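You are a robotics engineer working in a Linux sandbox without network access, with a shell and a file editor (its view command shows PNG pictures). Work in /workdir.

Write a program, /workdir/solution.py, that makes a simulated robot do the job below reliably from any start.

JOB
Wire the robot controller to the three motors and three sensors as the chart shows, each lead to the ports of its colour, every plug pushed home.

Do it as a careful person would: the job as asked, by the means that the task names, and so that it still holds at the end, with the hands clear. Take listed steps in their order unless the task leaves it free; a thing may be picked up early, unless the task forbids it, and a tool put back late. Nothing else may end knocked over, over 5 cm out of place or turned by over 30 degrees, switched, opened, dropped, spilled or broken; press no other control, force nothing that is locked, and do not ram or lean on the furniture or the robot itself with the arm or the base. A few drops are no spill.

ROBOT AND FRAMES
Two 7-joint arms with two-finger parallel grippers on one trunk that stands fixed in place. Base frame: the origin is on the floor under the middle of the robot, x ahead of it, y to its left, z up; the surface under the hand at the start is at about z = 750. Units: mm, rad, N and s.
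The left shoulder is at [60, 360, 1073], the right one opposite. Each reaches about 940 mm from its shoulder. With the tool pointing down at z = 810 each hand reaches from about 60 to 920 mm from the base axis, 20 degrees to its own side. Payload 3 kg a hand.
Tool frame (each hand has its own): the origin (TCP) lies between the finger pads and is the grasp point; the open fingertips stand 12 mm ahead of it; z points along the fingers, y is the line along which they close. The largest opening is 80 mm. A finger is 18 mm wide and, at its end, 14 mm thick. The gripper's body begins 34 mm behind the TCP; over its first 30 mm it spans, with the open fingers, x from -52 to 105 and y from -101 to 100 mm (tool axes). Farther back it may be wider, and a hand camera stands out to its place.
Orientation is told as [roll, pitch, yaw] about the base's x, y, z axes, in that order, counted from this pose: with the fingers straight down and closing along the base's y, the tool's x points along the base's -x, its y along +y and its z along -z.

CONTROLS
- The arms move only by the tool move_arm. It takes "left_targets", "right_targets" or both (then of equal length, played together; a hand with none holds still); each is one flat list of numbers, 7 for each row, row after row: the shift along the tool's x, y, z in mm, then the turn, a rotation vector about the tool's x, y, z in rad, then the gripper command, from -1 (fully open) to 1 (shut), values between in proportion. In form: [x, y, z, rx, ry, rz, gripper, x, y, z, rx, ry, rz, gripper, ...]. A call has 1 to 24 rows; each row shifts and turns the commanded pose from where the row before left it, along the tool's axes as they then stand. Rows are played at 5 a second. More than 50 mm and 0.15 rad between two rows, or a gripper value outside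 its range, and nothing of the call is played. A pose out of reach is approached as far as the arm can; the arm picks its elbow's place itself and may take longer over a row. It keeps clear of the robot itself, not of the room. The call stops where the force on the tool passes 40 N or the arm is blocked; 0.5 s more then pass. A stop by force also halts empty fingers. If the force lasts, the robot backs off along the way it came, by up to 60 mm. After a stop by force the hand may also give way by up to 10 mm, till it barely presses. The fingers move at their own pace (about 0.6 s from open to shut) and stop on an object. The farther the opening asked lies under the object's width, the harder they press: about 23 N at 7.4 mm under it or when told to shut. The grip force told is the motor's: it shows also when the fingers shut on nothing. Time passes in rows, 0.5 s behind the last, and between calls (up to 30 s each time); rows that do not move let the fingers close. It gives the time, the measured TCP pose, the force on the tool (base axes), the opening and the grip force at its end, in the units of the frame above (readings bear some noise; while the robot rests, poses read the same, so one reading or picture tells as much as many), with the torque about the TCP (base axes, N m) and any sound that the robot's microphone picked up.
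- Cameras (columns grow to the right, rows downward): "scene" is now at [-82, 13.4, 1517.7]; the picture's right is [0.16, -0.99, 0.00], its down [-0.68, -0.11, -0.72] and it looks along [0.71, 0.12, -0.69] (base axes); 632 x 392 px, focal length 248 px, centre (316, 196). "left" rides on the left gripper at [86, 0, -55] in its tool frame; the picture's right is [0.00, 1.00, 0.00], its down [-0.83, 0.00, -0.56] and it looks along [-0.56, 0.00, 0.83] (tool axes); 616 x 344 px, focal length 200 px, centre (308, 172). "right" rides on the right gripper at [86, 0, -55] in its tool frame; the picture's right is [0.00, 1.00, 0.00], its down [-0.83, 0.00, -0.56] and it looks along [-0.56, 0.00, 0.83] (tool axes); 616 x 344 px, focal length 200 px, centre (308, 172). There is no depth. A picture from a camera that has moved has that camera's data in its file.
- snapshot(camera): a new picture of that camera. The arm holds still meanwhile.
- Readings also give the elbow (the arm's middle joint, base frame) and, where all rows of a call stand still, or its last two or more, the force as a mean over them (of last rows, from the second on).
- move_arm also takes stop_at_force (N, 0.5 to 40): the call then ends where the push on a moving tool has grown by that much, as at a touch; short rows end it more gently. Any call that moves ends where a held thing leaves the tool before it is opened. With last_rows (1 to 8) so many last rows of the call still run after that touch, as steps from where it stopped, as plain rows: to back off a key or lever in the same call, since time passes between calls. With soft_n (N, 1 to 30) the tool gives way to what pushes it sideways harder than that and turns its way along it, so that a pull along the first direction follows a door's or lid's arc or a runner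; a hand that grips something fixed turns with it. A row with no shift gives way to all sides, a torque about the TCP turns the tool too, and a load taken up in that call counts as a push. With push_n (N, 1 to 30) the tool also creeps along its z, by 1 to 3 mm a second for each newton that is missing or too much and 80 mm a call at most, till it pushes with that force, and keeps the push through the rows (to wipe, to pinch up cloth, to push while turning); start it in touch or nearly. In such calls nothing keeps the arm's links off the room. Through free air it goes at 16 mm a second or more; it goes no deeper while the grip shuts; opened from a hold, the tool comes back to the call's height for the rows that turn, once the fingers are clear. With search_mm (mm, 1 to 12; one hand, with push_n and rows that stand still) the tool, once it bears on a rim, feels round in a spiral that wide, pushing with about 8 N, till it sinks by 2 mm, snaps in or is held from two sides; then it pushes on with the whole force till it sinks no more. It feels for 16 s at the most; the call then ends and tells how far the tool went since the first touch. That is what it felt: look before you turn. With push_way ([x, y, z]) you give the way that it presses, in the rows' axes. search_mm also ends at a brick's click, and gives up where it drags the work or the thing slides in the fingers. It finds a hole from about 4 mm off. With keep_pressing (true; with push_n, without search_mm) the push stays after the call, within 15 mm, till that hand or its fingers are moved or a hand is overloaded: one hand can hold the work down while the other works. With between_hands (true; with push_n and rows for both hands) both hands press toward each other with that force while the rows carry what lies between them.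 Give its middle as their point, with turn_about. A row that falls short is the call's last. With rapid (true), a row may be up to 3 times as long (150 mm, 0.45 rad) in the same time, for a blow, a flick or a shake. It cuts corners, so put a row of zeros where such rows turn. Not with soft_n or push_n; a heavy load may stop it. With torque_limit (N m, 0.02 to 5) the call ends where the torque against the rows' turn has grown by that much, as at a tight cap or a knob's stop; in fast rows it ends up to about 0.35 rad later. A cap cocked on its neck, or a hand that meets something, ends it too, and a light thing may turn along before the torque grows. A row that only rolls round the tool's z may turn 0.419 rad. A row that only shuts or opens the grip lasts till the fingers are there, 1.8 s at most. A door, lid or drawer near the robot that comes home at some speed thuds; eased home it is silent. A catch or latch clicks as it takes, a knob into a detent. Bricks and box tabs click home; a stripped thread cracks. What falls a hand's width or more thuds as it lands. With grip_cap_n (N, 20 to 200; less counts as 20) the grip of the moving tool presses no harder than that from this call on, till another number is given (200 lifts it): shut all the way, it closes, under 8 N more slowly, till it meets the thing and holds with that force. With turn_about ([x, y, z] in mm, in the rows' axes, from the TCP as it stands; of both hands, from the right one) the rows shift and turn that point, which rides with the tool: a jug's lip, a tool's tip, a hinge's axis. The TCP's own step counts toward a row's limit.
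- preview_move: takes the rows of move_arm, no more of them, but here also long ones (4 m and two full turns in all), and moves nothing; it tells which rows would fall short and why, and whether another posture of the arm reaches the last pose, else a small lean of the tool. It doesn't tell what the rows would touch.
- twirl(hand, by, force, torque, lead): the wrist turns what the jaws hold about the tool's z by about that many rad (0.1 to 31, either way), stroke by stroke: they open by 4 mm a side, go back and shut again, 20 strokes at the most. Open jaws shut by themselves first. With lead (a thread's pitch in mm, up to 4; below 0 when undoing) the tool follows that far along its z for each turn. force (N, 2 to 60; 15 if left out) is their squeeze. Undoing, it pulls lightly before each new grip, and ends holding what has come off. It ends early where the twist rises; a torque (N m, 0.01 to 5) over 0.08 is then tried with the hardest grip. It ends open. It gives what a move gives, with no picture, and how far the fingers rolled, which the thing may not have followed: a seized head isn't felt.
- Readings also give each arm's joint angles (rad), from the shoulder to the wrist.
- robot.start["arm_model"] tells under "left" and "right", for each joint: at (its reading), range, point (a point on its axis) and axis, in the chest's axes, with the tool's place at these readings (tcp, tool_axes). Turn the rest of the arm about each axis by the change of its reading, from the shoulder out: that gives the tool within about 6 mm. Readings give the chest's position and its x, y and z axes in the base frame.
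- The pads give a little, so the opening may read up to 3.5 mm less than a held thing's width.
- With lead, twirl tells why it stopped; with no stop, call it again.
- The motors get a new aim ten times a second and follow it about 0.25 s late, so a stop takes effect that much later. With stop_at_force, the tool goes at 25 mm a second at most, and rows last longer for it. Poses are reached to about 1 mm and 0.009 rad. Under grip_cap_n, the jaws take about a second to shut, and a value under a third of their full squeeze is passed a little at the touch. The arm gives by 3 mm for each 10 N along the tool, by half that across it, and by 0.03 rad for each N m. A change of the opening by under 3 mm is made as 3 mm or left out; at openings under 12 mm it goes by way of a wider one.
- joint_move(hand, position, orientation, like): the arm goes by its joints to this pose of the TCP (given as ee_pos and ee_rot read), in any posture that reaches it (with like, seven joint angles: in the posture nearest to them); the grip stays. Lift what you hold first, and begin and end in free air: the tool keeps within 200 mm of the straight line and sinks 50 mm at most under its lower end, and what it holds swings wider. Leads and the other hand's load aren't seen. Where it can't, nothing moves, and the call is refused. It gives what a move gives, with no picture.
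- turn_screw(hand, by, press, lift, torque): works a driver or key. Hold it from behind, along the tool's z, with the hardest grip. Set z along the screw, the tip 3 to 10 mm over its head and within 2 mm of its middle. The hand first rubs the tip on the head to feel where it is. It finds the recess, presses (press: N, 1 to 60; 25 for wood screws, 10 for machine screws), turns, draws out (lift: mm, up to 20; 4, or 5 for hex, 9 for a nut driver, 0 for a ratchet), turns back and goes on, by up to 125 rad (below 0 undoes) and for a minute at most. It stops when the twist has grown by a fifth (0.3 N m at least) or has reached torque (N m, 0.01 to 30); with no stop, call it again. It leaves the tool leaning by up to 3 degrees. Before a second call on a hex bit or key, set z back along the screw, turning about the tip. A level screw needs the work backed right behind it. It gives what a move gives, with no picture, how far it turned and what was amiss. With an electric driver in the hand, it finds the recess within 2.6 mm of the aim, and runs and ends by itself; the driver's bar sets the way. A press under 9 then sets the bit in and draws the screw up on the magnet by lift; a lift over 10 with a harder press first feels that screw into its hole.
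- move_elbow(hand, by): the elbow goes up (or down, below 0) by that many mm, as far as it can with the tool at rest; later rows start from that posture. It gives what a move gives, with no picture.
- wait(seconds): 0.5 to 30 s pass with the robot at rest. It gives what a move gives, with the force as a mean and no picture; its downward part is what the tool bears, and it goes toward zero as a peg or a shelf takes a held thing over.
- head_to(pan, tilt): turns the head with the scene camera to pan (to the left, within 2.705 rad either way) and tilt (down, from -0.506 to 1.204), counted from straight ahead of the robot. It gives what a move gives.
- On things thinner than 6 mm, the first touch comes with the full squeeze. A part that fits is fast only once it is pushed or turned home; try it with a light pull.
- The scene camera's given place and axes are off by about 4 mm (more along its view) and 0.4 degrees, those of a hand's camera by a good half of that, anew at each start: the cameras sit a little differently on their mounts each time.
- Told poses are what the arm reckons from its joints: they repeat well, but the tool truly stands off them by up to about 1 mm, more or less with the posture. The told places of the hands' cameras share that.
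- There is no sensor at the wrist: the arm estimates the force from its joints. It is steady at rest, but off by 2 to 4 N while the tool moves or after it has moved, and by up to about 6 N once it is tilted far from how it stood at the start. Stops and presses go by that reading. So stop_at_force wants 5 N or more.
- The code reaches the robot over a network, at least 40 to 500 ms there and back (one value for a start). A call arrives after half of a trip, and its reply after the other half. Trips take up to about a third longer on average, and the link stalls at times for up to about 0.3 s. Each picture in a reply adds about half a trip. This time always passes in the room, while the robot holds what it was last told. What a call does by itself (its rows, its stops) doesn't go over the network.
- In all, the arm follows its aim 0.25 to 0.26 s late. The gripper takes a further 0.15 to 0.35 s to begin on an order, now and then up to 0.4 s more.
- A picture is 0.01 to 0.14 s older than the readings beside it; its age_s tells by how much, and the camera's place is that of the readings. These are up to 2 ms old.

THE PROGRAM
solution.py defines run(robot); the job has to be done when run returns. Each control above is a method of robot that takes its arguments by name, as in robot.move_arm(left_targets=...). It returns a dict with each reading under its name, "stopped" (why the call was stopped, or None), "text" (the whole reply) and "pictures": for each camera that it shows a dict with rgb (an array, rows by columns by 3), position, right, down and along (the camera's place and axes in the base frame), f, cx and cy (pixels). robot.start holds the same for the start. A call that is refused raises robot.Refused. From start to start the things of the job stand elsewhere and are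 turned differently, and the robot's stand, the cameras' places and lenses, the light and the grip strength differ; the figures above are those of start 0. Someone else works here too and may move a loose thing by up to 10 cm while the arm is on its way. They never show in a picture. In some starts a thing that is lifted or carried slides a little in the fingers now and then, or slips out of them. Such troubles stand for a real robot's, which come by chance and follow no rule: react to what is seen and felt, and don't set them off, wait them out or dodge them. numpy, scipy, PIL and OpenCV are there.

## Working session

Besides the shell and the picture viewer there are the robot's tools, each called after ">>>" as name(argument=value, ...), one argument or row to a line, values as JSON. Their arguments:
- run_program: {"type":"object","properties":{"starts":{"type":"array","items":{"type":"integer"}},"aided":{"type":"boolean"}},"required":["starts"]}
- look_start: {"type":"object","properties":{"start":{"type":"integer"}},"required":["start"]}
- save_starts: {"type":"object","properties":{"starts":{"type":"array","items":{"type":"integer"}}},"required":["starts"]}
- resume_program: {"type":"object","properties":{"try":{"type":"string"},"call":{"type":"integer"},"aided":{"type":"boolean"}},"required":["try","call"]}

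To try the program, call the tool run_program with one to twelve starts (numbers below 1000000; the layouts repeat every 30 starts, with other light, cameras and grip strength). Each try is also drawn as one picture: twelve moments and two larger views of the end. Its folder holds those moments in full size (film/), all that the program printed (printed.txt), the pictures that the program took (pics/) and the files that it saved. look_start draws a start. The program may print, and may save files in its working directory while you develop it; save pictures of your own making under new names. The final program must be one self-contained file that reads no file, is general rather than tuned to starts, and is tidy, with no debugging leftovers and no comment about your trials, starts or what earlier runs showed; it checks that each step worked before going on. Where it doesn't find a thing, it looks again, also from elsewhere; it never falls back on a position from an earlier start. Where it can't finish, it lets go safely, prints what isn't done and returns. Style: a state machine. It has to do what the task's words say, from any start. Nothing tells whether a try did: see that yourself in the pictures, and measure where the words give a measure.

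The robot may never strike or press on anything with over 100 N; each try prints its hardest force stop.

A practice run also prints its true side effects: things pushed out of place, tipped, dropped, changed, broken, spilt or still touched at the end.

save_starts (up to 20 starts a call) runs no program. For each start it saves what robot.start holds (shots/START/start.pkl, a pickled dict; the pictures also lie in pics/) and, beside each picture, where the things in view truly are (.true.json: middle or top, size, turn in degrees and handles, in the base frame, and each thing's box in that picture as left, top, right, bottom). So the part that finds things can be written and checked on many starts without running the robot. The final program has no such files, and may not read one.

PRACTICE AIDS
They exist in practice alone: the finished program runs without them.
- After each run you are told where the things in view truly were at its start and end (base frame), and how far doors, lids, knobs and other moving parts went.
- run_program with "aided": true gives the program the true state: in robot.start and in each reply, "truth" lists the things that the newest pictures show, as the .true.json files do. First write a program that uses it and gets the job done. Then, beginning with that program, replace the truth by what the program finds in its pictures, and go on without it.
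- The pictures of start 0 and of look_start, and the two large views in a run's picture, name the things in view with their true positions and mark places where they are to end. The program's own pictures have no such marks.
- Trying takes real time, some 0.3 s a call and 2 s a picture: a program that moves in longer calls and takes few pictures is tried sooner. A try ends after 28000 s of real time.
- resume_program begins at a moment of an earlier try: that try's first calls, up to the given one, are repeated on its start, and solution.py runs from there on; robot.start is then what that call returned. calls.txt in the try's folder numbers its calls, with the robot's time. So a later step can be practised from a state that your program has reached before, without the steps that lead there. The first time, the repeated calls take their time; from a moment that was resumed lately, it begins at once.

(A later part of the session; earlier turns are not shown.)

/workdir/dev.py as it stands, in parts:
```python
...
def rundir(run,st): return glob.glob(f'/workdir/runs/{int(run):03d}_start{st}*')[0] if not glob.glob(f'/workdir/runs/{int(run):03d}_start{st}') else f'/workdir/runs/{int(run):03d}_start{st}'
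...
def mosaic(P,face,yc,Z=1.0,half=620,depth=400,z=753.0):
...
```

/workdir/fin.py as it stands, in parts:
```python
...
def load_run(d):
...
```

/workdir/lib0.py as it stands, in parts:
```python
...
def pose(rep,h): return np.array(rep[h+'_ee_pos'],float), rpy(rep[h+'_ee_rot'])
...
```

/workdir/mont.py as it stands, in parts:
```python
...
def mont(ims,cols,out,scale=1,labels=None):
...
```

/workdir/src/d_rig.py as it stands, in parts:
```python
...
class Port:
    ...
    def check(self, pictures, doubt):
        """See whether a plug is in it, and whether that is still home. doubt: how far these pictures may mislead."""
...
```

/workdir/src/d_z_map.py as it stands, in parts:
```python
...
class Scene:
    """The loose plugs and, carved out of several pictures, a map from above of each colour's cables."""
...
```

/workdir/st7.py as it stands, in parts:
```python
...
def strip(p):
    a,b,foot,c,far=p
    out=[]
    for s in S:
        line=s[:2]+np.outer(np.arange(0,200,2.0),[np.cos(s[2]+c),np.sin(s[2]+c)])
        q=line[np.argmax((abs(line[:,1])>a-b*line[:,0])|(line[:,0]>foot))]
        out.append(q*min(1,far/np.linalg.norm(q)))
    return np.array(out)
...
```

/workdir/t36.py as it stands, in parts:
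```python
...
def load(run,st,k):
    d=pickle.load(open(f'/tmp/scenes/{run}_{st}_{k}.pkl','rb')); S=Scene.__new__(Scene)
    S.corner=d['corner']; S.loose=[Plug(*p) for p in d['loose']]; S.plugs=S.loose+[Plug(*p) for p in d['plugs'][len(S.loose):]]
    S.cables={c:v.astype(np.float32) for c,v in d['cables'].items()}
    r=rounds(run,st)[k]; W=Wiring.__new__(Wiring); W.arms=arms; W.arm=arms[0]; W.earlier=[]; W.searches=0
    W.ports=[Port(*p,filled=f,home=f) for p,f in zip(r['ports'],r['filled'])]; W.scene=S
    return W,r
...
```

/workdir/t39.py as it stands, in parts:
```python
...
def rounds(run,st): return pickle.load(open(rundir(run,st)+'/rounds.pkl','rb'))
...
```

>>> run_program(
  starts=[210,211,212,213,214,215,216,217,218,219],
)

```text
start 210: the program ran to its end; ended at 1569 s after 820 calls; force stops 0; side effects: none; picture: runs/037_start210/film.png
truly, at the start (base frame, mm): red motor lead middle [607.0, 486.0, 753.0]; red motor plug middle [732.0, 463.0, 757.0], turned -111.0 degrees; red motor plug middle [717.0, 422.0, 757.0], turned -111.0 degrees; yellow motor lead middle [563.0, 355.0, 753.0]; yellow motor plug middle [685.0, 322.0, 757.0], turned -115.0 degrees; yellow motor plug middle [667.0, 282.0, 757.0], turned -115.0 degrees; blue motor lead middle [557.0, 213.0, 753.0]; blue motor plug middle [680.0, 180.0, 757.0], turned -115.0 degrees; blue motor plug middle [661.0, 140.0, 757.0], turned -115.0 degrees; red sensor lead middle [618.0, 26.0, 753.0]; red sensor plug middle [731.0, 85.0, 757.0], turned -73.0 degrees; red sensor plug middle [744.0, 43.0, 757.0], turned -73.0 degrees; yellow sensor lead middle [577.0, -117.0, 756.0]; yellow sensor plug middle [688.0, -56.0, 758.0], turned -66.0 degrees; yellow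 sensor plug middle [701.0, -93.0, 758.0], turned -70.0 degrees; blue sensor lead middle [579.0, -112.0, 754.0]
truly, at the end (base frame, mm): red motor lead middle [675.0, 318.0, 776.0]; red motor plug middle [780.0, 446.0, 794.0], turned -90.0 degrees; red motor plug middle [780.0, 191.0, 795.0], turned -90.0 degrees; yellow motor lead middle [668.0, 263.0, 774.0]; yellow motor plug middle [780.0, 371.0, 795.0], turned -90.0 degrees; yellow motor plug middle [780.0, 157.0, 795.0], turned -90.0 degrees; blue motor lead middle [664.0, 210.0, 772.0]; blue motor plug middle [780.0, 295.0, 795.0], turned -90.0 degrees; blue motor plug middle [780.0, 123.0, 795.0], turned -90.0 degrees; red sensor lead middle [674.0, -35.0, 772.0]; red sensor plug middle [780.0, 88.0, 794.0], turned -89.0 degrees; red sensor plug middle [780.0, -159.0, 795.0], turned -90.0 degrees; yellow sensor lead middle [676.0, -18.0, 772.0]; yellow sensor plug middle [780.0, 55.0, 794.0], turned -90.0 degrees; yellow sensor plug middle [780.0, -84.0, 795.0], turned -90.0 degrees; blue sensor lead middle [678.0, -101.0, 776.0]

start 211: the program ran to its end; ended at 1633 s after 891 calls; force stops 0; side effects: none; picture: runs/037_start211/film.png
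truly, at the start (base frame, mm): red motor lead middle [588.0, 371.0, 753.0]; red motor plug middle [713.0, 352.0, 757.0], turned -109.0 degrees; red motor plug middle [699.0, 310.0, 757.0], turned -109.0 degrees; yellow motor lead middle [572.0, 292.0, 753.0]; yellow motor plug middle [692.0, 251.0, 757.0], turned -119.0 degrees; yellow motor plug middle [670.0, 212.0, 757.0], turned -119.0 degrees; blue motor lead middle [613.0, 193.0, 753.0]; blue motor plug middle [740.0, 171.0, 757.0], turned -117.0 degrees; blue motor plug middle [720.0, 131.0, 757.0], turned -117.0 degrees; red sensor lead middle [598.0, 46.0, 753.0]; red sensor plug middle [722.0, 77.0, 757.0], turned -85.0 degrees; red sensor plug middle [725.0, 34.0, 757.0], turned -85.0 degrees; yellow sensor lead middle [595.0, -94.0, 753.0]; yellow sensor plug middle [709.0, -36.0, 757.0], turned -73.0 degrees; yellow sensor plug middle [722.0, -78.0, 757.0], turned -73.0 degrees; blue sensor lead middle [613.0, -247.0, 753.0]
truly, at the end (base frame, mm): red motor lead middle [675.0, 268.0, 777.0]; red motor plug middle [780.0, 396.0, 795.0], turned -90.0 degrees; red motor plug middle [780.0, 141.0, 795.0], turned -90.0 degrees; yellow motor lead middle [668.0, 213.0, 775.0]; yellow motor plug middle [780.0, 321.0, 795.0], turned -90.0 degrees; yellow motor plug middle [780.0, 107.0, 795.0], turned -90.0 degrees; blue motor lead middle [664.0, 154.0, 773.0]; blue motor plug middle [780.0, 246.0, 795.0], turned -90.0 degrees; blue motor plug middle [780.0, 73.0, 795.0], turned -90.0 degrees; red sensor lead middle [674.0, -84.0, 773.0]; red sensor plug middle [780.0, 39.0, 795.0], turned -90.0 degrees; yellow sensor lead middle [660.0, -64.0, 773.0]; yellow sensor plug middle [780.0, 5.0, 795.0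], turned -90.0 degrees; yellow sensor plug middle [780.0, -134.0, 795.0], turned -90.0 degrees; blue sensor lead middle [675.0, -156.0, 776.0]; blue sensor plug middle [780.0, -29.0, 795.0], turned -90.0 degrees

start 212: the program ran to its end; ended at 2658 s after 1176 calls; force stops 0; side effects: none; picture: runs/037_start212/film.png
truly, at the start (base frame, mm): red motor lead middle [525.0, 314.0, 754.0]; red motor plug middle [654.0, 339.0, 757.0], turned -92.0 degrees; red motor plug middle [646.0, 292.0, 758.0], turned -86.0 degrees; yellow motor lead middle [558.0, 252.0, 754.0]; yellow motor plug middle [682.0, 234.0, 757.0], turned -108.0 degrees; yellow motor plug middle [671.0, 191.0, 757.0], turned -110.0 degrees; blue motor lead middle [571.0, 5.0, 757.0]; blue motor plug middle [670.0, 87.0, 757.0], turned -57.0 degrees; blue motor plug middle [686.0, 51.0, 759.0], turned -57.0 degrees; red sensor lead middle [529.0, -55.0, 755.0]; red sensor plug middle [643.0, 8.0, 758.0], turned -70.0 degrees; red sensor plug middle [657.0, -48.0, 758.0], turned -76.0 degrees; yellow sensor lead middle [621.0, -37.0, 754.0]; yellow sensor plug middle [748.0, -46.0, 757.0], turned -106.0 degrees; yellow sensor plug middle [737.0, -88.0, 757.0], turned -105.0 degrees; blue sensor lead middle [564.0, -279.0, 753.0]
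truly, at the end (base frame, mm): red motor lead middle [676.0, 266.0, 774.0]; red motor plug middle [780.0, 396.0, 795.0], turned -90.0 degrees; red motor plug middle [780.0, 141.0, 795.0], turned -90.0 degrees; yellow motor lead middle [668.0, 214.0, 775.0]; yellow motor plug middle [780.0, 321.0, 795.0], turned -90.0 degrees; yellow motor plug middle [780.0, 107.0, 795.0], turned -90.0 degrees; blue motor lead middle [665.0, 153.0, 771.0]; blue motor plug middle [780.0, 246.0, 795.0], turned -90.0 degrees; blue motor plug middle [780.0, 73.0, 795.0], turned -90.0 degrees; red sensor lead middle [607.0, -115.0, 766.0]; red sensor plug middle [780.0, -209.0, 795.0], turned -90.0 degrees; red sensor plug middle [405.0, -85.0, 745.0], turned 89.0 degrees; yellow sensor lead middle [662.0, -82.0, 778.0]; yellow sensor plug middle [780.0, 4.0, 795.0], turned -89.0 degrees; yellow sensor plug middle [780.0, -134.0, 795.0], turned -90.0 degrees; blue sensor lead middle [673.0, -154.0, 784.0]
Not done: the red sensor lead at the controller is not pushed home.

start 213: the program ran to its end; ended at 1481 s after 782 calls; force stops 0; side effects: none; picture: runs/037_start213/film.png
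truly, at the start (base frame, mm): red motor lead middle [462.0, 208.0, 753.0]; red motor plug middle [587.0, 234.0, 757.0], turned -88.0 degrees; red motor plug middle [588.0, 190.0, 757.0], turned -88.0 degrees; yellow motor lead middle [567.0, 178.0, 754.0]; yellow motor plug middle [689.0, 164.0, 757.0], turned -102.0 degrees; yellow motor plug middle [680.0, 121.0, 757.0], turned -102.0 degrees; blue motor lead middle [571.0, 63.0, 753.0]; blue motor plug middle [698.0, 76.0, 757.0], turned -94.0 degrees; blue motor plug middle [694.0, 32.0, 757.0], turned -94.0 degrees; red sensor lead middle [562.0, -230.0, 755.0]; red sensor plug middle [658.0, -145.0, 757.0], turned -59.0 degrees; red sensor plug middle [681.0, -185.0, 758.0], turned -57.0 degrees; yellow sensor lead middle [535.0, -262.0, 754.0]; yellow sensor plug middle [662.0, -286.0, 757.0], turned -111.0 degrees; yellow sensor plug middle [637.0, -341.0, 757.0], turned -121.0 degrees; blue sensor lead middle [568.0, -397.0, 753.0]
truly, at the end (base frame, mm): red motor lead middle [625.0, 118.0, 776.0]; red motor plug middle [730.0, 246.0, 795.0], turned -90.0 degrees; red motor plug middle [730.0, -9.0, 795.0], turned -90.0 degrees; yellow motor lead middle [619.0, 70.0, 774.0]; yellow motor plug middle [730.0, 171.0, 795.0], turned -90.0 degrees; yellow motor plug middle [730.0, -43.0, 795.0], turned -90.0 degrees; blue motor lead middle [614.0, 8.0, 772.0]; blue motor plug middle [730.0, 96.0, 795.0], turned -90.0 degrees; blue motor plug middle [730.0, -77.0, 795.0], turned -91.0 degrees; red sensor lead middle [640.0, -220.0, 771.0]; red sensor plug middle [730.0, -111.0, 795.0], turned -90.0 degrees; red sensor plug middle [730.0, -359.0, 795.0], turned -90.0 degrees; yellow sensor lead middle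 [634.0, -247.0, 780.0]; yellow sensor plug middle [730.0, -145.0, 795.0], turned -89.0 degrees; blue sensor lead middle [624.0, -292.0, 785.0]; blue sensor plug middle [730.0, -179.0, 795.0], turned -90.0 degrees

start 214: the program ran to its end; ended at 1937 s after 883 calls; force stops 0; side effects: none; picture: runs/037_start214/film.png
truly, at the start (base frame, mm): red motor lead middle [612.0, 271.0, 753.0]; red motor plug middle [733.0, 310.0, 757.0], turned -82.0 degrees; red motor plug middle [739.0, 267.0, 757.0], turned -82.0 degrees; yellow motor lead middle [552.0, 170.0, 753.0]; yellow motor plug middle [676.0, 195.0, 757.0], turned -89.0 degrees; yellow motor plug middle [677.0, 151.0, 757.0], turned -89.0 degrees; blue motor lead middle [557.0, 3.0, 753.0]; blue motor plug middle [676.0, 43.0, 757.0], turned -82.0 degrees; blue motor plug middle [684.0, 0.0, 757.0], turned -83.0 degrees; red sensor lead middle [539.0, -52.0, 755.0]; red sensor plug middle [665.0, -77.0, 757.0], turned -109.0 degrees; red sensor plug middle [653.0, -93.0, 757.0], turned -95.0 degrees; yellow sensor lead middle [479.0, -105.0, 753.0]; yellow sensor plug middle [607.0, -110.0, 757.0], turned -102.0 degrees; yellow sensor plug middle [597.0, -153.0, 757.0], turned -102.0 degrees; blue sensor lead middle [538.0, -354.0, 753.0]
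truly, at the end (base frame, mm): red motor lead middle [675.0, 218.0, 776.0]; red motor plug middle [780.0, 345.0, 795.0], turned -90.0 degrees; red motor plug middle [780.0, 91.0, 795.0], turned -90.0 degrees; yellow motor lead middle [668.0, 164.0, 774.0]; yellow motor plug middle [780.0, 270.0, 795.0], turned -90.0 degrees; yellow motor plug middle [780.0, 57.0, 795.0], turned -90.0 degrees; blue motor lead middle [664.0, 110.0, 772.0]; blue motor plug middle [780.0, 195.0, 795.0], turned -90.0 degrees; blue motor plug middle [780.0, 23.0, 795.0], turned -90.0 degrees; red sensor lead middle [674.0, -135.0, 773.0]; red sensor plug middle [780.0, -11.0, 795.0], turned -90.0 degrees; yellow sensor lead middle [660.0, -113.0, 773.0]; yellow sensor plug middle [780.0, -45.0, 795.0], turned -90.0 degrees; blue sensor lead middle [675.0, -206.0, 775.0]; blue sensor plug middle [780.0, -79.0, 795.0], turned -90.0 degrees; blue sensor plug middle [780.0, -334.0, 795.0], turned -90.0 degrees

start 215: the program ran to its end; ended at 1508 s after 817 calls; force stops 0; side effects: none; picture: runs/037_start215/film.png
truly, at the start (base frame, mm): red motor lead middle [609.0, 519.0, 753.0]; red motor plug middle [729.0, 479.0, 757.0], turned -119.0 degrees; red motor plug middle [708.0, 440.0, 757.0], turned -119.0 degrees; yellow motor lead middle [543.0, 281.0, 753.0]; yellow motor plug middle [669.0, 298.0, 757.0], turned -93.0 degrees; yellow motor plug middle [667.0, 254.0, 757.0], turned -93.0 degrees; blue motor lead middle [536.0, 135.0, 753.0]; blue motor plug middle [656.0, 175.0, 757.0], turned -82.0 degrees; blue motor plug middle [663.0, 131.0, 757.0], turned -82.0 degrees; red sensor lead middle [591.0, 60.0, 753.0]; red sensor plug middle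 [720.0, 65.0, 757.0], turned -96.0 degrees; red sensor plug middle [711.0, 22.0, 757.0], turned -92.0 degrees; yellow sensor lead middle [511.0, -2.0, 754.0]; yellow sensor plug middle [618.0, 62.0, 758.0], turned -74.0 degrees; yellow sensor plug middle [645.0, -5.0, 757.0], turned -84.0 degrees; blue sensor lead middle [545.0, -116.0, 753.0]
truly, at the end (base frame, mm): red motor lead middle [675.0, 318.0, 776.0]; red motor plug middle [780.0, 446.0, 795.0], turned -90.0 degrees; red motor plug middle [780.0, 191.0, 795.0], turned -90.0 degrees; yellow motor lead middle [668.0, 264.0, 774.0]; yellow motor plug middle [780.0, 371.0, 795.0], turned -90.0 degrees; yellow motor plug middle [780.0, 157.0, 795.0], turned -91.0 degrees; blue motor lead middle [664.0, 210.0, 772.0]; blue motor plug middle [780.0, 296.0, 795.0], turned -90.0 degrees; blue motor plug middle [780.0, 123.0, 795.0], turned -90.0 degrees; red sensor lead middle [674.0, -35.0, 773.0]; red sensor plug middle [780.0, 89.0, 795.0], turned -90.0 degrees; red sensor plug middle [780.0, -159.0, 795.0], turned -90.0 degrees; yellow sensor lead middle [661.0, -13.0, 772.0]; yellow sensor plug middle [780.0, 55.0, 795.0], turned -90.0 degrees; yellow sensor plug middle [780.0, -84.0, 795.0], turned -90.0 degrees; blue sensor lead middle [675.0, -105.0, 775.0]

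start 216: the program ran to its end; ended at 1513 s after 816 calls; force stops 0; side effects: none; picture: runs/037_start216/film.png
truly, at the start (base frame, mm): red motor lead middle [524.0, 319.0, 753.0]; red motor plug middle [646.0, 283.0, 757.0], turned -116.0 degrees; red motor plug middle [626.0, 244.0, 757.0], turned -116.0 degrees; yellow motor lead middle [470.0, 56.0, 755.0]; yellow motor plug middle [578.0, 117.0, 757.0], turned -75.0 degrees; yellow motor plug middle [600.0, 73.0, 757.0], turned -76.0 degrees; blue motor lead middle [470.0, 17.0, 754.0]; blue motor plug middle [596.0, 3.0, 757.0], turned -106.0 degrees; blue motor plug middle [584.0, -38.0, 757.0], turned -104.0 degrees; red sensor lead middle [425.0, -138.0, 753.0]; red sensor plug middle [550.0, -116.0, 757.0], turned -90.0 degrees; red sensor plug middle [551.0, -160.0, 757.0], turned -92.0 degrees; yellow sensor lead middle [436.0, -183.0, 755.0]; yellow sensor plug middle [561.0, -217.0, 757.0], turned -112.0 degrees; yellow sensor plug middle [540.0, -252.0, 757.0], turned -114.0 degrees; blue sensor lead middle [459.0, -392.0, 753.0]
truly, at the end (base frame, mm): red motor lead middle [575.0, 118.0, 777.0]; red motor plug middle [680.0, 246.0, 795.0], turned -90.0 degrees; red motor plug middle [680.0, -9.0, 795.0], turned -90.0 degrees; yellow motor lead middle [568.0, 63.0, 775.0]; yellow motor plug middle [680.0, 170.0, 795.0], turned -90.0 degrees; yellow motor plug middle [680.0, -43.0, 795.0], turned -90.0 degrees; blue motor lead middle [564.0, 10.0, 773.0]; blue motor plug middle [680.0, 95.0, 795.0], turned -90.0 degrees; blue motor plug middle [680.0, -77.0, 795.0], turned -90.0 degrees; red sensor lead middle [574.0, -236.0, 773.0]; red sensor plug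 middle [680.0, -111.0, 795.0], turned -90.0 degrees; red sensor plug middle [680.0, -359.0, 795.0], turned -90.0 degrees; yellow sensor lead middle [560.0, -213.0, 773.0]; yellow sensor plug middle [680.0, -145.0, 795.0], turned -90.0 degrees; yellow sensor plug middle [680.0, -284.0, 795.0], turned -90.0 degrees; blue sensor lead middle [575.0, -306.0, 775.0]

start 217: the program ran to its end; ended at 2090 s after 890 calls; force stops 0; side effects: none; picture: runs/037_start217/film.png
truly, at the start (base frame, mm): red motor lead middle [562.0, 309.0, 753.0]; red motor plug middle [685.0, 340.0, 757.0], turned -86.0 degrees; red motor plug middle [688.0, 296.0, 757.0], turned -86.0 degrees; yellow motor lead middle [573.0, 230.0, 753.0]; yellow motor plug middle [700.0, 228.0, 757.0], turned -101.0 degrees; yellow motor plug middle [691.0, 185.0, 757.0], turned -101.0 degrees; blue motor lead middle [626.0, 163.0, 753.0]; blue motor plug middle [751.0, 127.0, 757.0], turned -129.0 degrees; blue motor plug middle [723.0, 93.0, 757.0], turned -129.0 degrees; red sensor lead middle [568.0, -73.0, 753.0]; red sensor plug middle [691.0, -42.0, 757.0], turned -86.0 degrees; red sensor plug middle [695.0, -85.0, 757.0], turned -86.0 degrees; yellow sensor lead middle [554.0, -192.0, 753.0]; yellow sensor plug middle [682.0, -186.0, 757.0], turned -97.0 degrees; yellow sensor plug middle [676.0, -229.0, 757.0], turned -97.0 degrees; blue sensor lead middle [478.0, -233.0, 753.0]
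truly, at the end (base frame, mm): red motor lead middle [675.0, 218.0, 777.0]; red motor plug middle [780.0, 346.0, 795.0], turned -90.0 degrees; red motor plug middle [780.0, 91.0, 795.0], turned -90.0 degrees; yellow motor lead middle [668.0, 163.0, 774.0]; yellow motor plug middle [780.0, 271.0, 795.0], turned -90.0 degrees; yellow motor plug middle [780.0, 57.0, 795.0], turned -90.0 degrees; blue motor lead middle [665.0, 98.0, 773.0]; blue motor plug middle [780.0, 195.0, 795.0], turned -90.0 degrees; blue motor plug middle [780.0, 23.0, 795.0], turned -90.0 degrees; red sensor lead middle [674.0, -135.0, 774.0]; red sensor plug middle [780.0, -12.0, 795.0], turned -89.0 degrees; red sensor plug middle [780.0, -259.0, 795.0], turned -90.0 degrees; yellow sensor lead middle [661.0, -113.0, 773.0]; yellow sensor plug middle [780.0, -45.0, 795.0], turned -90.0 degrees; yellow sensor plug middle [780.0, -184.0, 795.0], turned -90.0 degrees; blue sensor lead middle [675.0, -205.0, 776.0]

start 218: the program ran to its end; ended at 1628 s after 775 calls; force stops 0; side effects: none; picture: runs/037_start218/film.png
truly, at the start (base frame, mm): red motor lead middle [554.0, 300.0, 755.0]; red motor plug middle [669.0, 353.0, 757.0], turned -70.0 degrees; red motor plug middle [677.0, 321.0, 757.0], turned -72.0 degrees; yellow motor lead middle [522.0, 246.0, 753.0]; yellow motor plug middle [648.0, 238.0, 757.0], turned -102.0 degrees; yellow motor plug middle [642.0, 203.0, 757.0], turned -100.0 degrees; blue motor lead middle [497.0, 41.0, 753.0]; blue motor plug middle [619.0, 61.0, 757.0], turned -87.0 degrees; blue motor plug middle [624.0, 34.0, 757.0], turned -86.0 degrees; red sensor lead middle [575.0, -36.0, 753.0]; red sensor plug middle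 [697.0, -71.0, 757.0], turned -114.0 degrees; red sensor plug middle [678.0, -111.0, 757.0], turned -115.0 degrees; yellow sensor lead middle [468.0, -128.0, 753.0]; yellow sensor plug middle [595.0, -135.0, 757.0], turned -103.0 degrees; yellow sensor plug middle [585.0, -178.0, 757.0], turned -103.0 degrees; blue sensor lead middle [488.0, -303.0, 753.0]
truly, at the end (base frame, mm): red motor lead middle [625.0, 218.0, 776.0]; red motor plug middle [730.0, 346.0, 795.0], turned -90.0 degrees; red motor plug middle [730.0, 91.0, 795.0], turned -90.0 degrees; yellow motor lead middle [618.0, 164.0, 774.0]; yellow motor plug middle [730.0, 271.0, 795.0], turned -90.0 degrees; yellow motor plug middle [730.0, 57.0, 795.0], turned -90.0 degrees; blue motor lead middle [614.0, 110.0, 772.0]; blue motor plug middle [730.0, 195.0, 795.0], turned -90.0 degrees; blue motor plug middle [730.0, 23.0, 795.0], turned -90.0 degrees; red sensor lead middle [624.0, -135.0, 774.0]; red sensor plug middle [730.0, -11.0, 795.0], turned -90.0 degrees; yellow sensor lead middle [611.0, -113.0, 773.0]; yellow sensor plug middle [730.0, -45.0, 795.0], turned -90.0 degrees; yellow sensor plug middle [730.0, -184.0, 795.0], turned -90.0 degrees; blue sensor lead middle [625.0, -205.0, 775.0]; blue sensor plug middle [730.0, -79.0, 795.0], turned -90.0 degrees

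start 219: the program ran to its end; ended at 1904 s after 817 calls; force stops 0; side effects: none; picture: runs/037_start219/film.png
truly, at the start (base frame, mm): red motor lead middle [537.0, 284.0, 753.0]; red motor plug middle [662.0, 260.0, 757.0], turned -111.0 degrees; red motor plug middle [646.0, 219.0, 757.0], turned -111.0 degrees; yellow motor lead middle [450.0, 27.0, 753.0]; yellow motor plug middle [570.0, 69.0, 757.0], turned -81.0 degrees; yellow motor plug middle [577.0, 26.0, 757.0], turned -81.0 degrees; blue motor lead middle [571.0, -7.0, 753.0]; blue motor plug middle [682.0, 59.0, 757.0], turned -75.0 degrees; blue motor plug middle [693.0, 16.0, 757.0], turned -75.0 degrees; red sensor lead middle [552.0, -88.0, 753.0]; red sensor plug middle [674.0, -49.0, 757.0], turned -82.0 degrees; red sensor plug middle [680.0, -92.0, 757.0], turned -82.0 degrees; yellow sensor lead middle [489.0, -265.0, 753.0]; yellow sensor plug middle [610.0, -223.0, 757.0], turned -81.0 degrees; yellow sensor plug middle [617.0, -266.0, 757.0], turned -81.0 degrees; blue sensor lead middle [444.0, -382.0, 753.0]
truly, at the end (base frame, mm): red motor lead middle [625.0, 118.0, 777.0]; red motor plug middle [730.0, 246.0, 795.0], turned -90.0 degrees; red motor plug middle [730.0, -9.0, 795.0], turned -90.0 degrees; yellow motor lead middle [618.0, 63.0, 774.0]; yellow motor plug middle [730.0, 170.0, 795.0], turned -90.0 degrees; yellow motor plug middle [730.0, -43.0, 795.0], turned -91.0 degrees; blue motor lead middle [614.0, 3.0, 773.0]; blue motor plug middle [730.0, 95.0, 795.0], turned -90.0 degrees; blue motor plug middle [730.0, -77.0, 795.0], turned -90.0 degrees; red sensor lead middle [624.0, -235.0, 774.0]; red sensor plug middle [730.0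, -112.0, 795.0], turned -89.0 degrees; red sensor plug middle [730.0, -359.0, 795.0], turned -90.0 degrees; yellow sensor lead middle [610.0, -213.0, 773.0]; yellow sensor plug middle [730.0, -145.0, 795.0], turned -90.0 degrees; blue sensor lead middle [625.0, -305.0, 775.0]; blue sensor plug middle [730.0, -179.0, 795.0], turned -90.0 degrees
```

View /workdir/runs/037_start212/film.png

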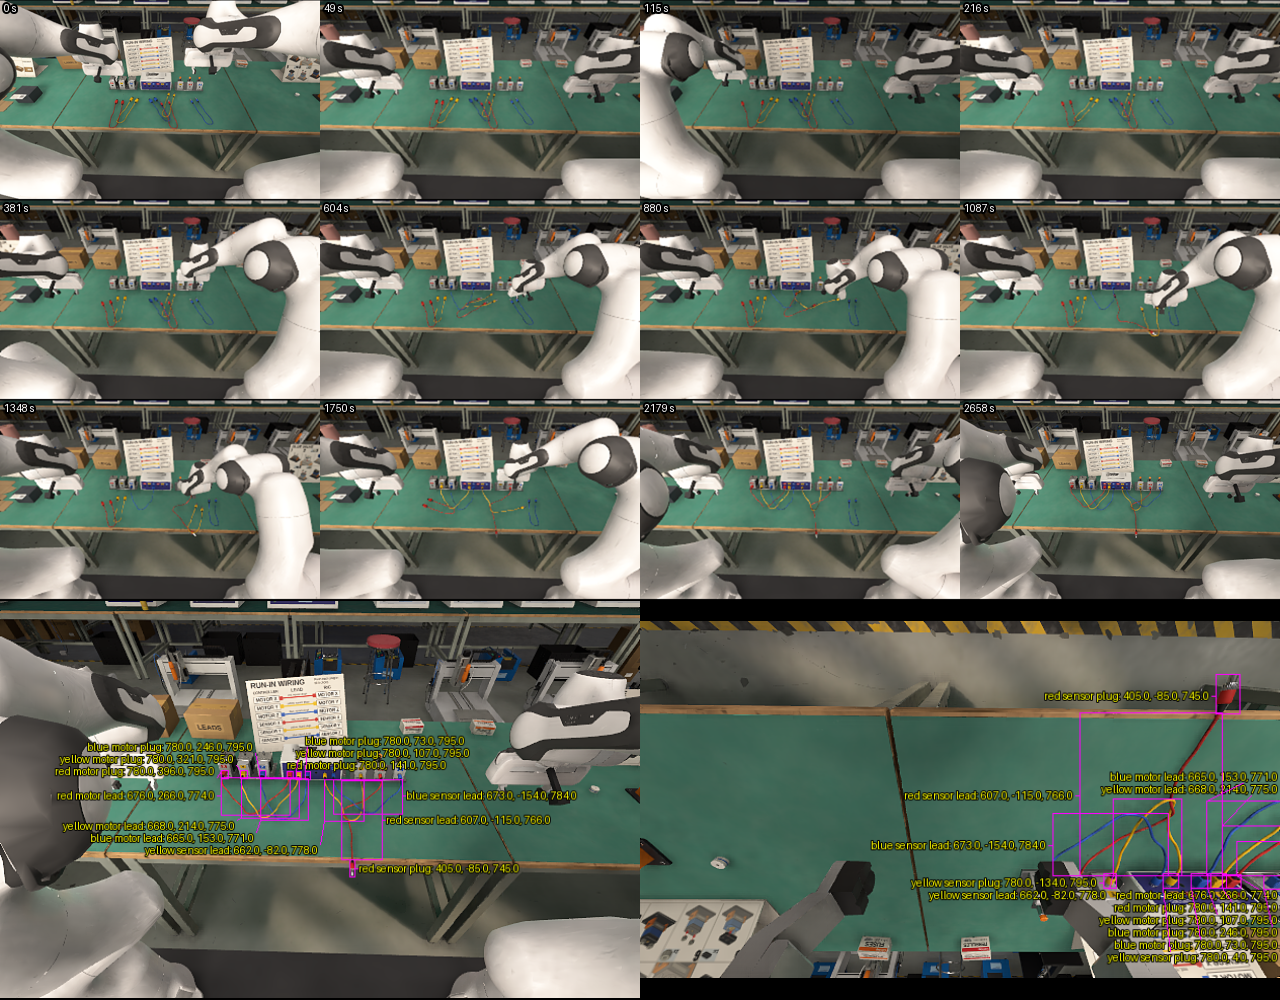

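```bash
cd /workdir; ls runs/037_start212 | head; ls runs/037_start212/pics | grep png | wc -l; ls runs/037_start212/pics | sed -n '1,12p'; cat runs/037_start212/pics/$(ls runs/037_start212/pics | grep json | sed -n 40p) | head -c 600; echo; cat t14.py | head -30
```

```text
calls.txt
film
film.png
pics
printed.txt
solution.py
448
000_left.json
000_left.png
000_right.json
000_right.png
000_scene.json
000_scene.png
004_right.json
004_right.png
006_right.json
006_right.png
010_left.json
010_left.png
{"position": [581.6, -185.8, 974.0], "right": [0.0037, 1.0, 0.0039], "down": [0.7851, -0.0053, 0.6194], "along": [0.6194, 0.0007, -0.7851], "f": 200.3, "cx": 308.0, "cy": 172.0, "age_s": 0.024}
# offline planner test on old runs: RUN:START:round  or  s:START (initial survey)
import sys,time
from dev import *
import sq
class A(Arm):
    def __init__(s,side): s.side=side; s.sign=1 if side=='left' else -1
arms=[A('left'),A('right')]
def draw(im,px,way,opening,goal,retreat):
    for T,op,col in ((way[0],opening,(255,255,255)),(way[-1],18,(255,160,0)))+(((goal,18,(255,0,255)),) if goal is not None else ()):
        F=frame(T[:3,3],euler(yaw=np.arctan2(-T[0,1],T[1,1])))
        for s in(-1,1): cv2.polylines(im,[px(apply(F,[[-8,s*op/2,0],[10,s*op/2,0],[10,s*(op/2+14),0],[-8,s*(op/2+14),0]]))],True,col,1)
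    if np.linalg.norm(retreat): cv2.line(im,tuple(px(way[-1][:3,3]).tolist()),tuple(px(way[-1][:3,3]+retreat).tolist()),(0,0,0),1)
if __name__=='__main__':
  ims=[];lab=[]
  for spec in sq.a:
    if spec[0]=='s':
        st=int(spec[2:]); run=survey_run(st); S,ports=surveys(run,st); nums=S[0][1][1:-1]; yc=np.mean([p.pose[1,3] for p in ports])
    else:
        run,st,k=spec.split(':'); r=sq.rounds(run,st)[int(k)]; _,ports=surveys(run,st); nums=r['pics']; yc=r['pos'][1]
    P=[pic(run,st,n) for n in nums]
    for p in ports: p.filled=min(abs(q.place[1]-p.pose[1,3]) for q in P)<50 and plug_in_port(p,P) is not None
    t=time.time(); M=Scene(P,ports); t1=time.time()
    planners=[]
    for lead in product(KINDS,COLOURS):
        po=[port for port in ports if (port.kind, port.colour) == lead and not port.filled]
        pl=sorted([plug for plug in M.loose if plug[:2] == lead][:len(po)], key=lambda plug: -plug.pose[1, 3])
        if len(pl)==1: po.sort(key=lambda port: distance(port.pose, pl[0].pose))
        planners+=[Planner(M,a,b,ports,arms,[]) for a,b in zip(pl,po)]
    T=troubles_ahead(planners); t2=time.time(); B=[p.best() for p in planners]
    print(spec,f'{t1-t:.1f} {t2-t1:.1f} {time.time()-t2:.1f}',' '.join(f"{p.port.colour[0]}{p.port.kind[0]}{'DC'[p.port.on_controller]}:{tr:.1f}/"+(f"{b.cost:.1f}{'~'*(len(b.way)>1)}{'M'*(b.goal is not None)}" if b else '-') for p,tr,b in zip(planners,T,B)))
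```

```bash
cd /workdir && cat > fv.py <<'EOF'
# fv.py RUN START a-b [yc half] : mosaics of the surveys of a final-build run
import sys
from fin import *
def groups(fs):
    G=[];last=-9
    for f in fs:
        n=int(os.path.basename(f).split('_')[0]); d=json.load(open(f[:-4]+'.json'))
        if d['position'][2]>960 and abs(d['right'][0])<0.03:
            if n-last>5 or not G: G.append([])
            G[-1].append(f); last=n
    return [g for g in G if len(g)>=3]
if __name__=='__main__':
    d=rundir(sys.argv[1],sys.argv[2]); fs,P,ports=load_run(d); G=groups(fs)
    a,b=map(int,sys.argv[3].split('-')); yc=float(sys.argv[4]); half=float(sys.argv[5]); ims=[];lab=[]
    print(len(G),[(os.path.basename(g[0])[:4].strip('_'),len(g)) for g in G])
    for k,g in list(enumerate(G))[a:b+1]:
        im,px=mosaic([P(f) for f in g],ports[0].pose[0,3],yc,0.68,half=half,depth=420); ims.append(im); lab.append(f'{k} c{os.path.basename(g[0])[:4]}')
    mont(ims,4,'v/a.png',1,lab)
EOF
python fv.py 37 212 0-19 -70 290
```

```text
23 [('016', 13), ('067', 12), ('114', 12), ('157', 12), ('198', 12), ('245', 12), ('292', 12), ('331', 14), ('376', 14), ('421', 14), ('464', 14), ('510', 17), ('558', 17), ('608', 17), ('666', 17), ('721', 17), ('774', 17), ('829', 17), ('884', 17), ('939', 17), ('995', 17), ('1050', 17), ('1102', 67)]
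```

View /workdir/v/a.png

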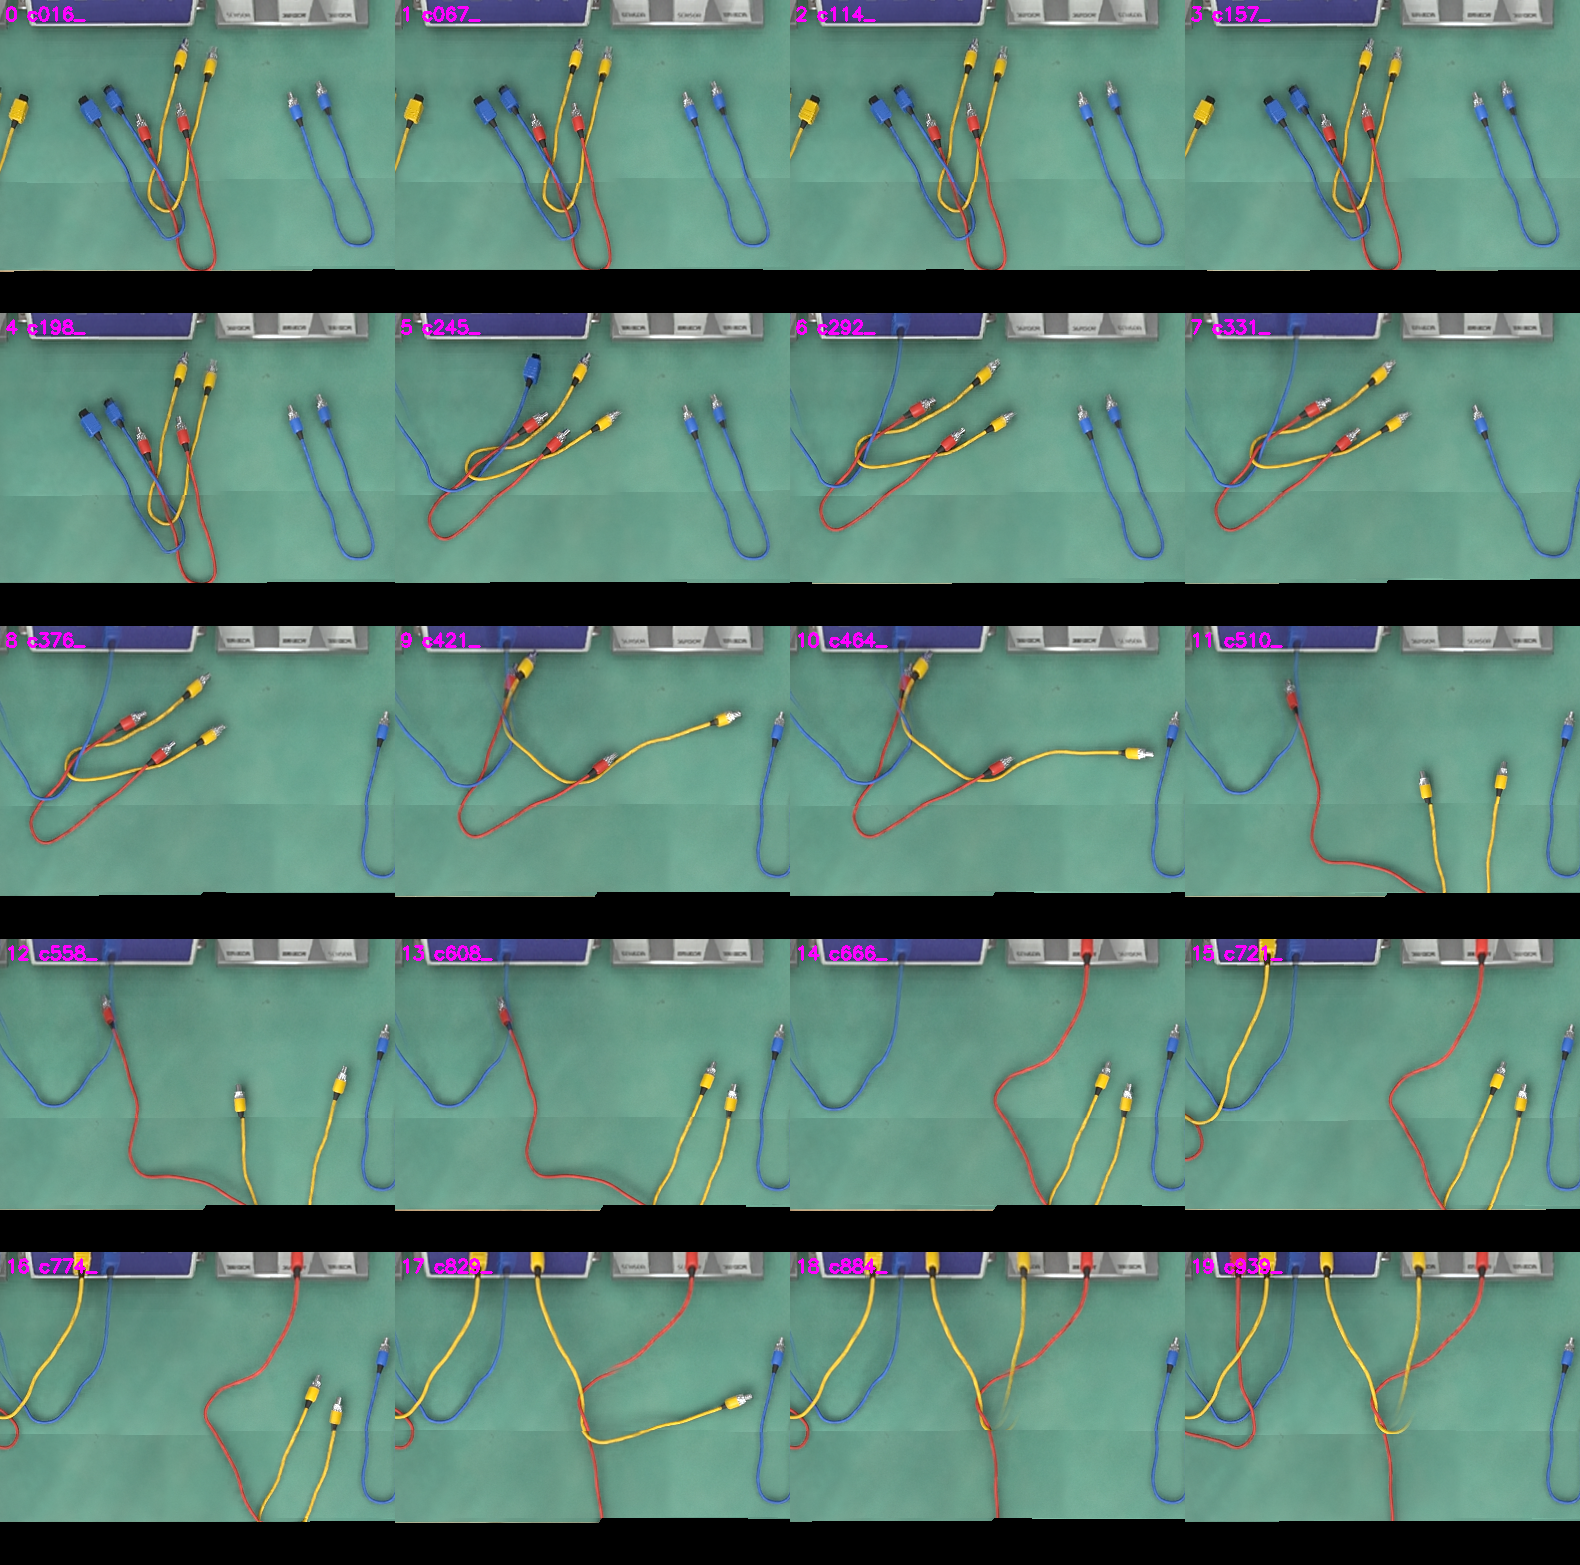

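```bash
cd /workdir && cat > t40.py <<'EOF'
import pickle,glob,re,os
from itertools import product
n=0
for d in sorted(glob.glob('runs/02[7-9]_*')+glob.glob('runs/03[1-6]_*')):
    if not os.path.exists(d+'/rounds.pkl'): continue
    R=pickle.load(open(d+'/rounds.pkl','rb'))
    for k,r in enumerate(R):
        if r['name']!='approach': continue
        n+=1
        for lead in product(('motor','sensor'),('red','yellow','blue')):
            f=sum(fl for p,fl in zip(r['ports'],r['filled']) if p[:2]==lead); l=sum(p[:2]==lead for p in r['plugs'])
            if f+l<2: print(d[5:],k,lead,'filled',f,'loose',l)
print(n)
EOF
python t40.py | tail -40; cat > t41.py <<'EOF'
from fv import *
d=rundir(37,212); fs,P,ports=load_run(d); G=groups(fs)
for k in (14,17,20):
    pics=[P(f) for f in G[k]]
    for p in ports: p.check(pics,2.3)
    S=Scene(pics,ports); print(k,''.join(str(int(p.filled)) for p in ports),[(p.colour[0]+p.kind[0],p.pose[:3,3].round(),round(p.score,2)) for p in S.loose])
    pickle.dump((dict(corner=S.corner,loose=[tuple(p) for p in S.loose],plugs=[tuple(p) for p in S.plugs],cables=S.cables),[(p.kind,p.colour,p.pose,p.on_controller,p.filled) for p in ports]),open(f'/tmp/s212_{k}.pkl','wb'))
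EOF
python t41.py
```

```text
028_start95 16 ('motor', 'red') filled 0 loose 1
034_start175 21 ('motor', 'yellow') filled 1 loose 0
034_start175 34 ('motor', 'yellow') filled 1 loose 0
036_start175 11 ('motor', 'red') filled 0 loose 1
1537
14 001001000010 [('rm', array([646., 379., 758.]), np.float64(0.82)), ('rm', array([632., 434., 758.]), np.float64(0.79)), ('bs', array([ 688., -394.,  757.]), np.float64(0.69)), ('ys', array([ 598., -275.,  757.]), np.float64(0.68)), ('bs', array([ 682., -343.,  758.]), np.float64(0.68)), ('ym', array([692., 283., 757.]), np.float64(0.67)), ('ym', array([689., 338., 758.]), np.float64(0.65)), ('ys', array([ 631., -238.,  757.]), np.float64(0.6))]
17 011011010010 [('rm', array([611., 408., 758.]), np.float64(0.83)), ('rm', array([672., 388., 758.]), np.float64(0.8)), ('bs', array([ 682., -342.,  758.]), np.float64(0.66)), ('bs', array([ 687., -394.,  757.]), np.float64(0.66)), ('ys', array([ 617., -281.,  757.]), np.float64(0.64))]
20 111111010110 [('bs', array([ 682., -342.,  758.]), np.float64(0.69)), ('bs', array([ 688., -394.,  757.]), np.float64(0.68))]
```

```bash
cd /workdir && ls && ls src && wc -l src/* solution.py && diff -q solution.py old/final_037.py; python fin.py 37
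```

```text
__pycache__
ba.py
bench_det.py
build.sh
dbg.py
dev.py
fin.py
fv.py
geo.py
insp.py
lg.py
lib0.py
mont.py
old
pics
pv.py
rl.py
runs
rv.py
shots
solution.py
sq.py
sq2.py
src
st1.py
st2.py
st3.py
st4.py
st5.py
st6.py
st7.py
start0
t10.py
t11.py
t12.py
t13.py
t14.py
t15.py
t16.py
t17.py
t18.py
t19.py
t20.py
t21.py
t22.py
t23.py
t24.py
t25.py
t26.py
t27.py
t28.py
t29.py
t30.py
t31.py
t32.py
t33.py
t34.py
t35.py
t36.py
t37.py
t38.py
t39.py
t40.py
t41.py
t8.py
t9.py
tidy.py
tp.py
v
x_res.py
x_stray.py
x_survey.py
a_base.py
b_pic.py
c_plug.py
d_rig.py
d_z_map.py
e_arm.py
f_plan.py
g_job.py
    96 src/a_base.py
   216 src/b_pic.py
   176 src/c_plug.py
   141 src/d_rig.py
   112 src/d_z_map.py
    96 src/e_arm.py
   339 src/f_plan.py
   424 src/g_job.py
  1600 solution.py
  3200 total
210 rmD  0.0 ymD -0.4 bmD -0.1 rmC  0.3 ymC  0.4 bmC  0.6 rsC  0.5 ysC  0.2 bsC  0.1 ysD -0.7 rsD  0.1 bsD -0.3
211 rmD  0.4 ymD  0.5 bmD  0.3 rmC -0.9 ymC  0.5 bmC  0.5 rsC  0.0 ysC -0.1 bsC -0.0 ysD -0.3 rsD -0.1 bsD -0.6
212 rmD  0.2 ymD -0.1 bmD  0.1 rmC  0.8 ymC  0.5 bmC  1.0 rsC none ysC  0.3 bsC  0.2 ysD -0.2 rsD  0.3 bsD -0.1
213 rmD  0.2 ymD  0.2 bmD  0.1 rmC -1.6 ymC -0.8 bmC  0.2 rsC  0.1 ysC  0.1 bsC  0.0 ysD -0.2 rsD -0.1 bsD -0.2
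214 rmD -0.4 ymD -0.6 bmD -0.2 rmC  0.1 ymC  0.1 bmC  0.4 rsC  0.1 ysC -0.0 bsC -0.0 ysD -0.2 rsD  0.2 bsD -0.1
215 rmD  0.1 ymD -0.1 bmD -0.2 rmC  0.2 ymC -0.2 bmC  0.1 rsC  0.8 ysC  0.3 bsC  0.3 ysD -0.4 rsD  0.0 bsD -0.1
216 rmD -0.0 ymD  0.1 bmD -0.4 rmC  0.3 ymC -0.1 bmC  0.1 rsC  0.3 ysC -0.1 bsC -0.1 ysD -0.6 rsD  0.0 bsD -0.3
217 rmD  0.0 ymD -0.0 bmD -0.1 rmC -0.1 ymC -0.0 bmC  0.3 rsC  0.1 ysC  0.1 bsC  0.3 ysD  0.2 rsD  0.3 bsD  0.3
218 rmD  0.3 ymD -0.3 bmD -0.6 rmC  0.3 ymC  0.0 bmC  0.4 rsC  0.1 ysC -0.2 bsC -0.0 ysD -0.6 rsD -0.3 bsD -0.4
219 rmD -0.2 ymD -0.4 bmD -0.4 rmC -0.1 ymC  0.1 bmC  0.3 rsC  0.0 ysC -0.1 bsC -0.1 ysD -0.5 rsD -0.2 bsD -0.6
```

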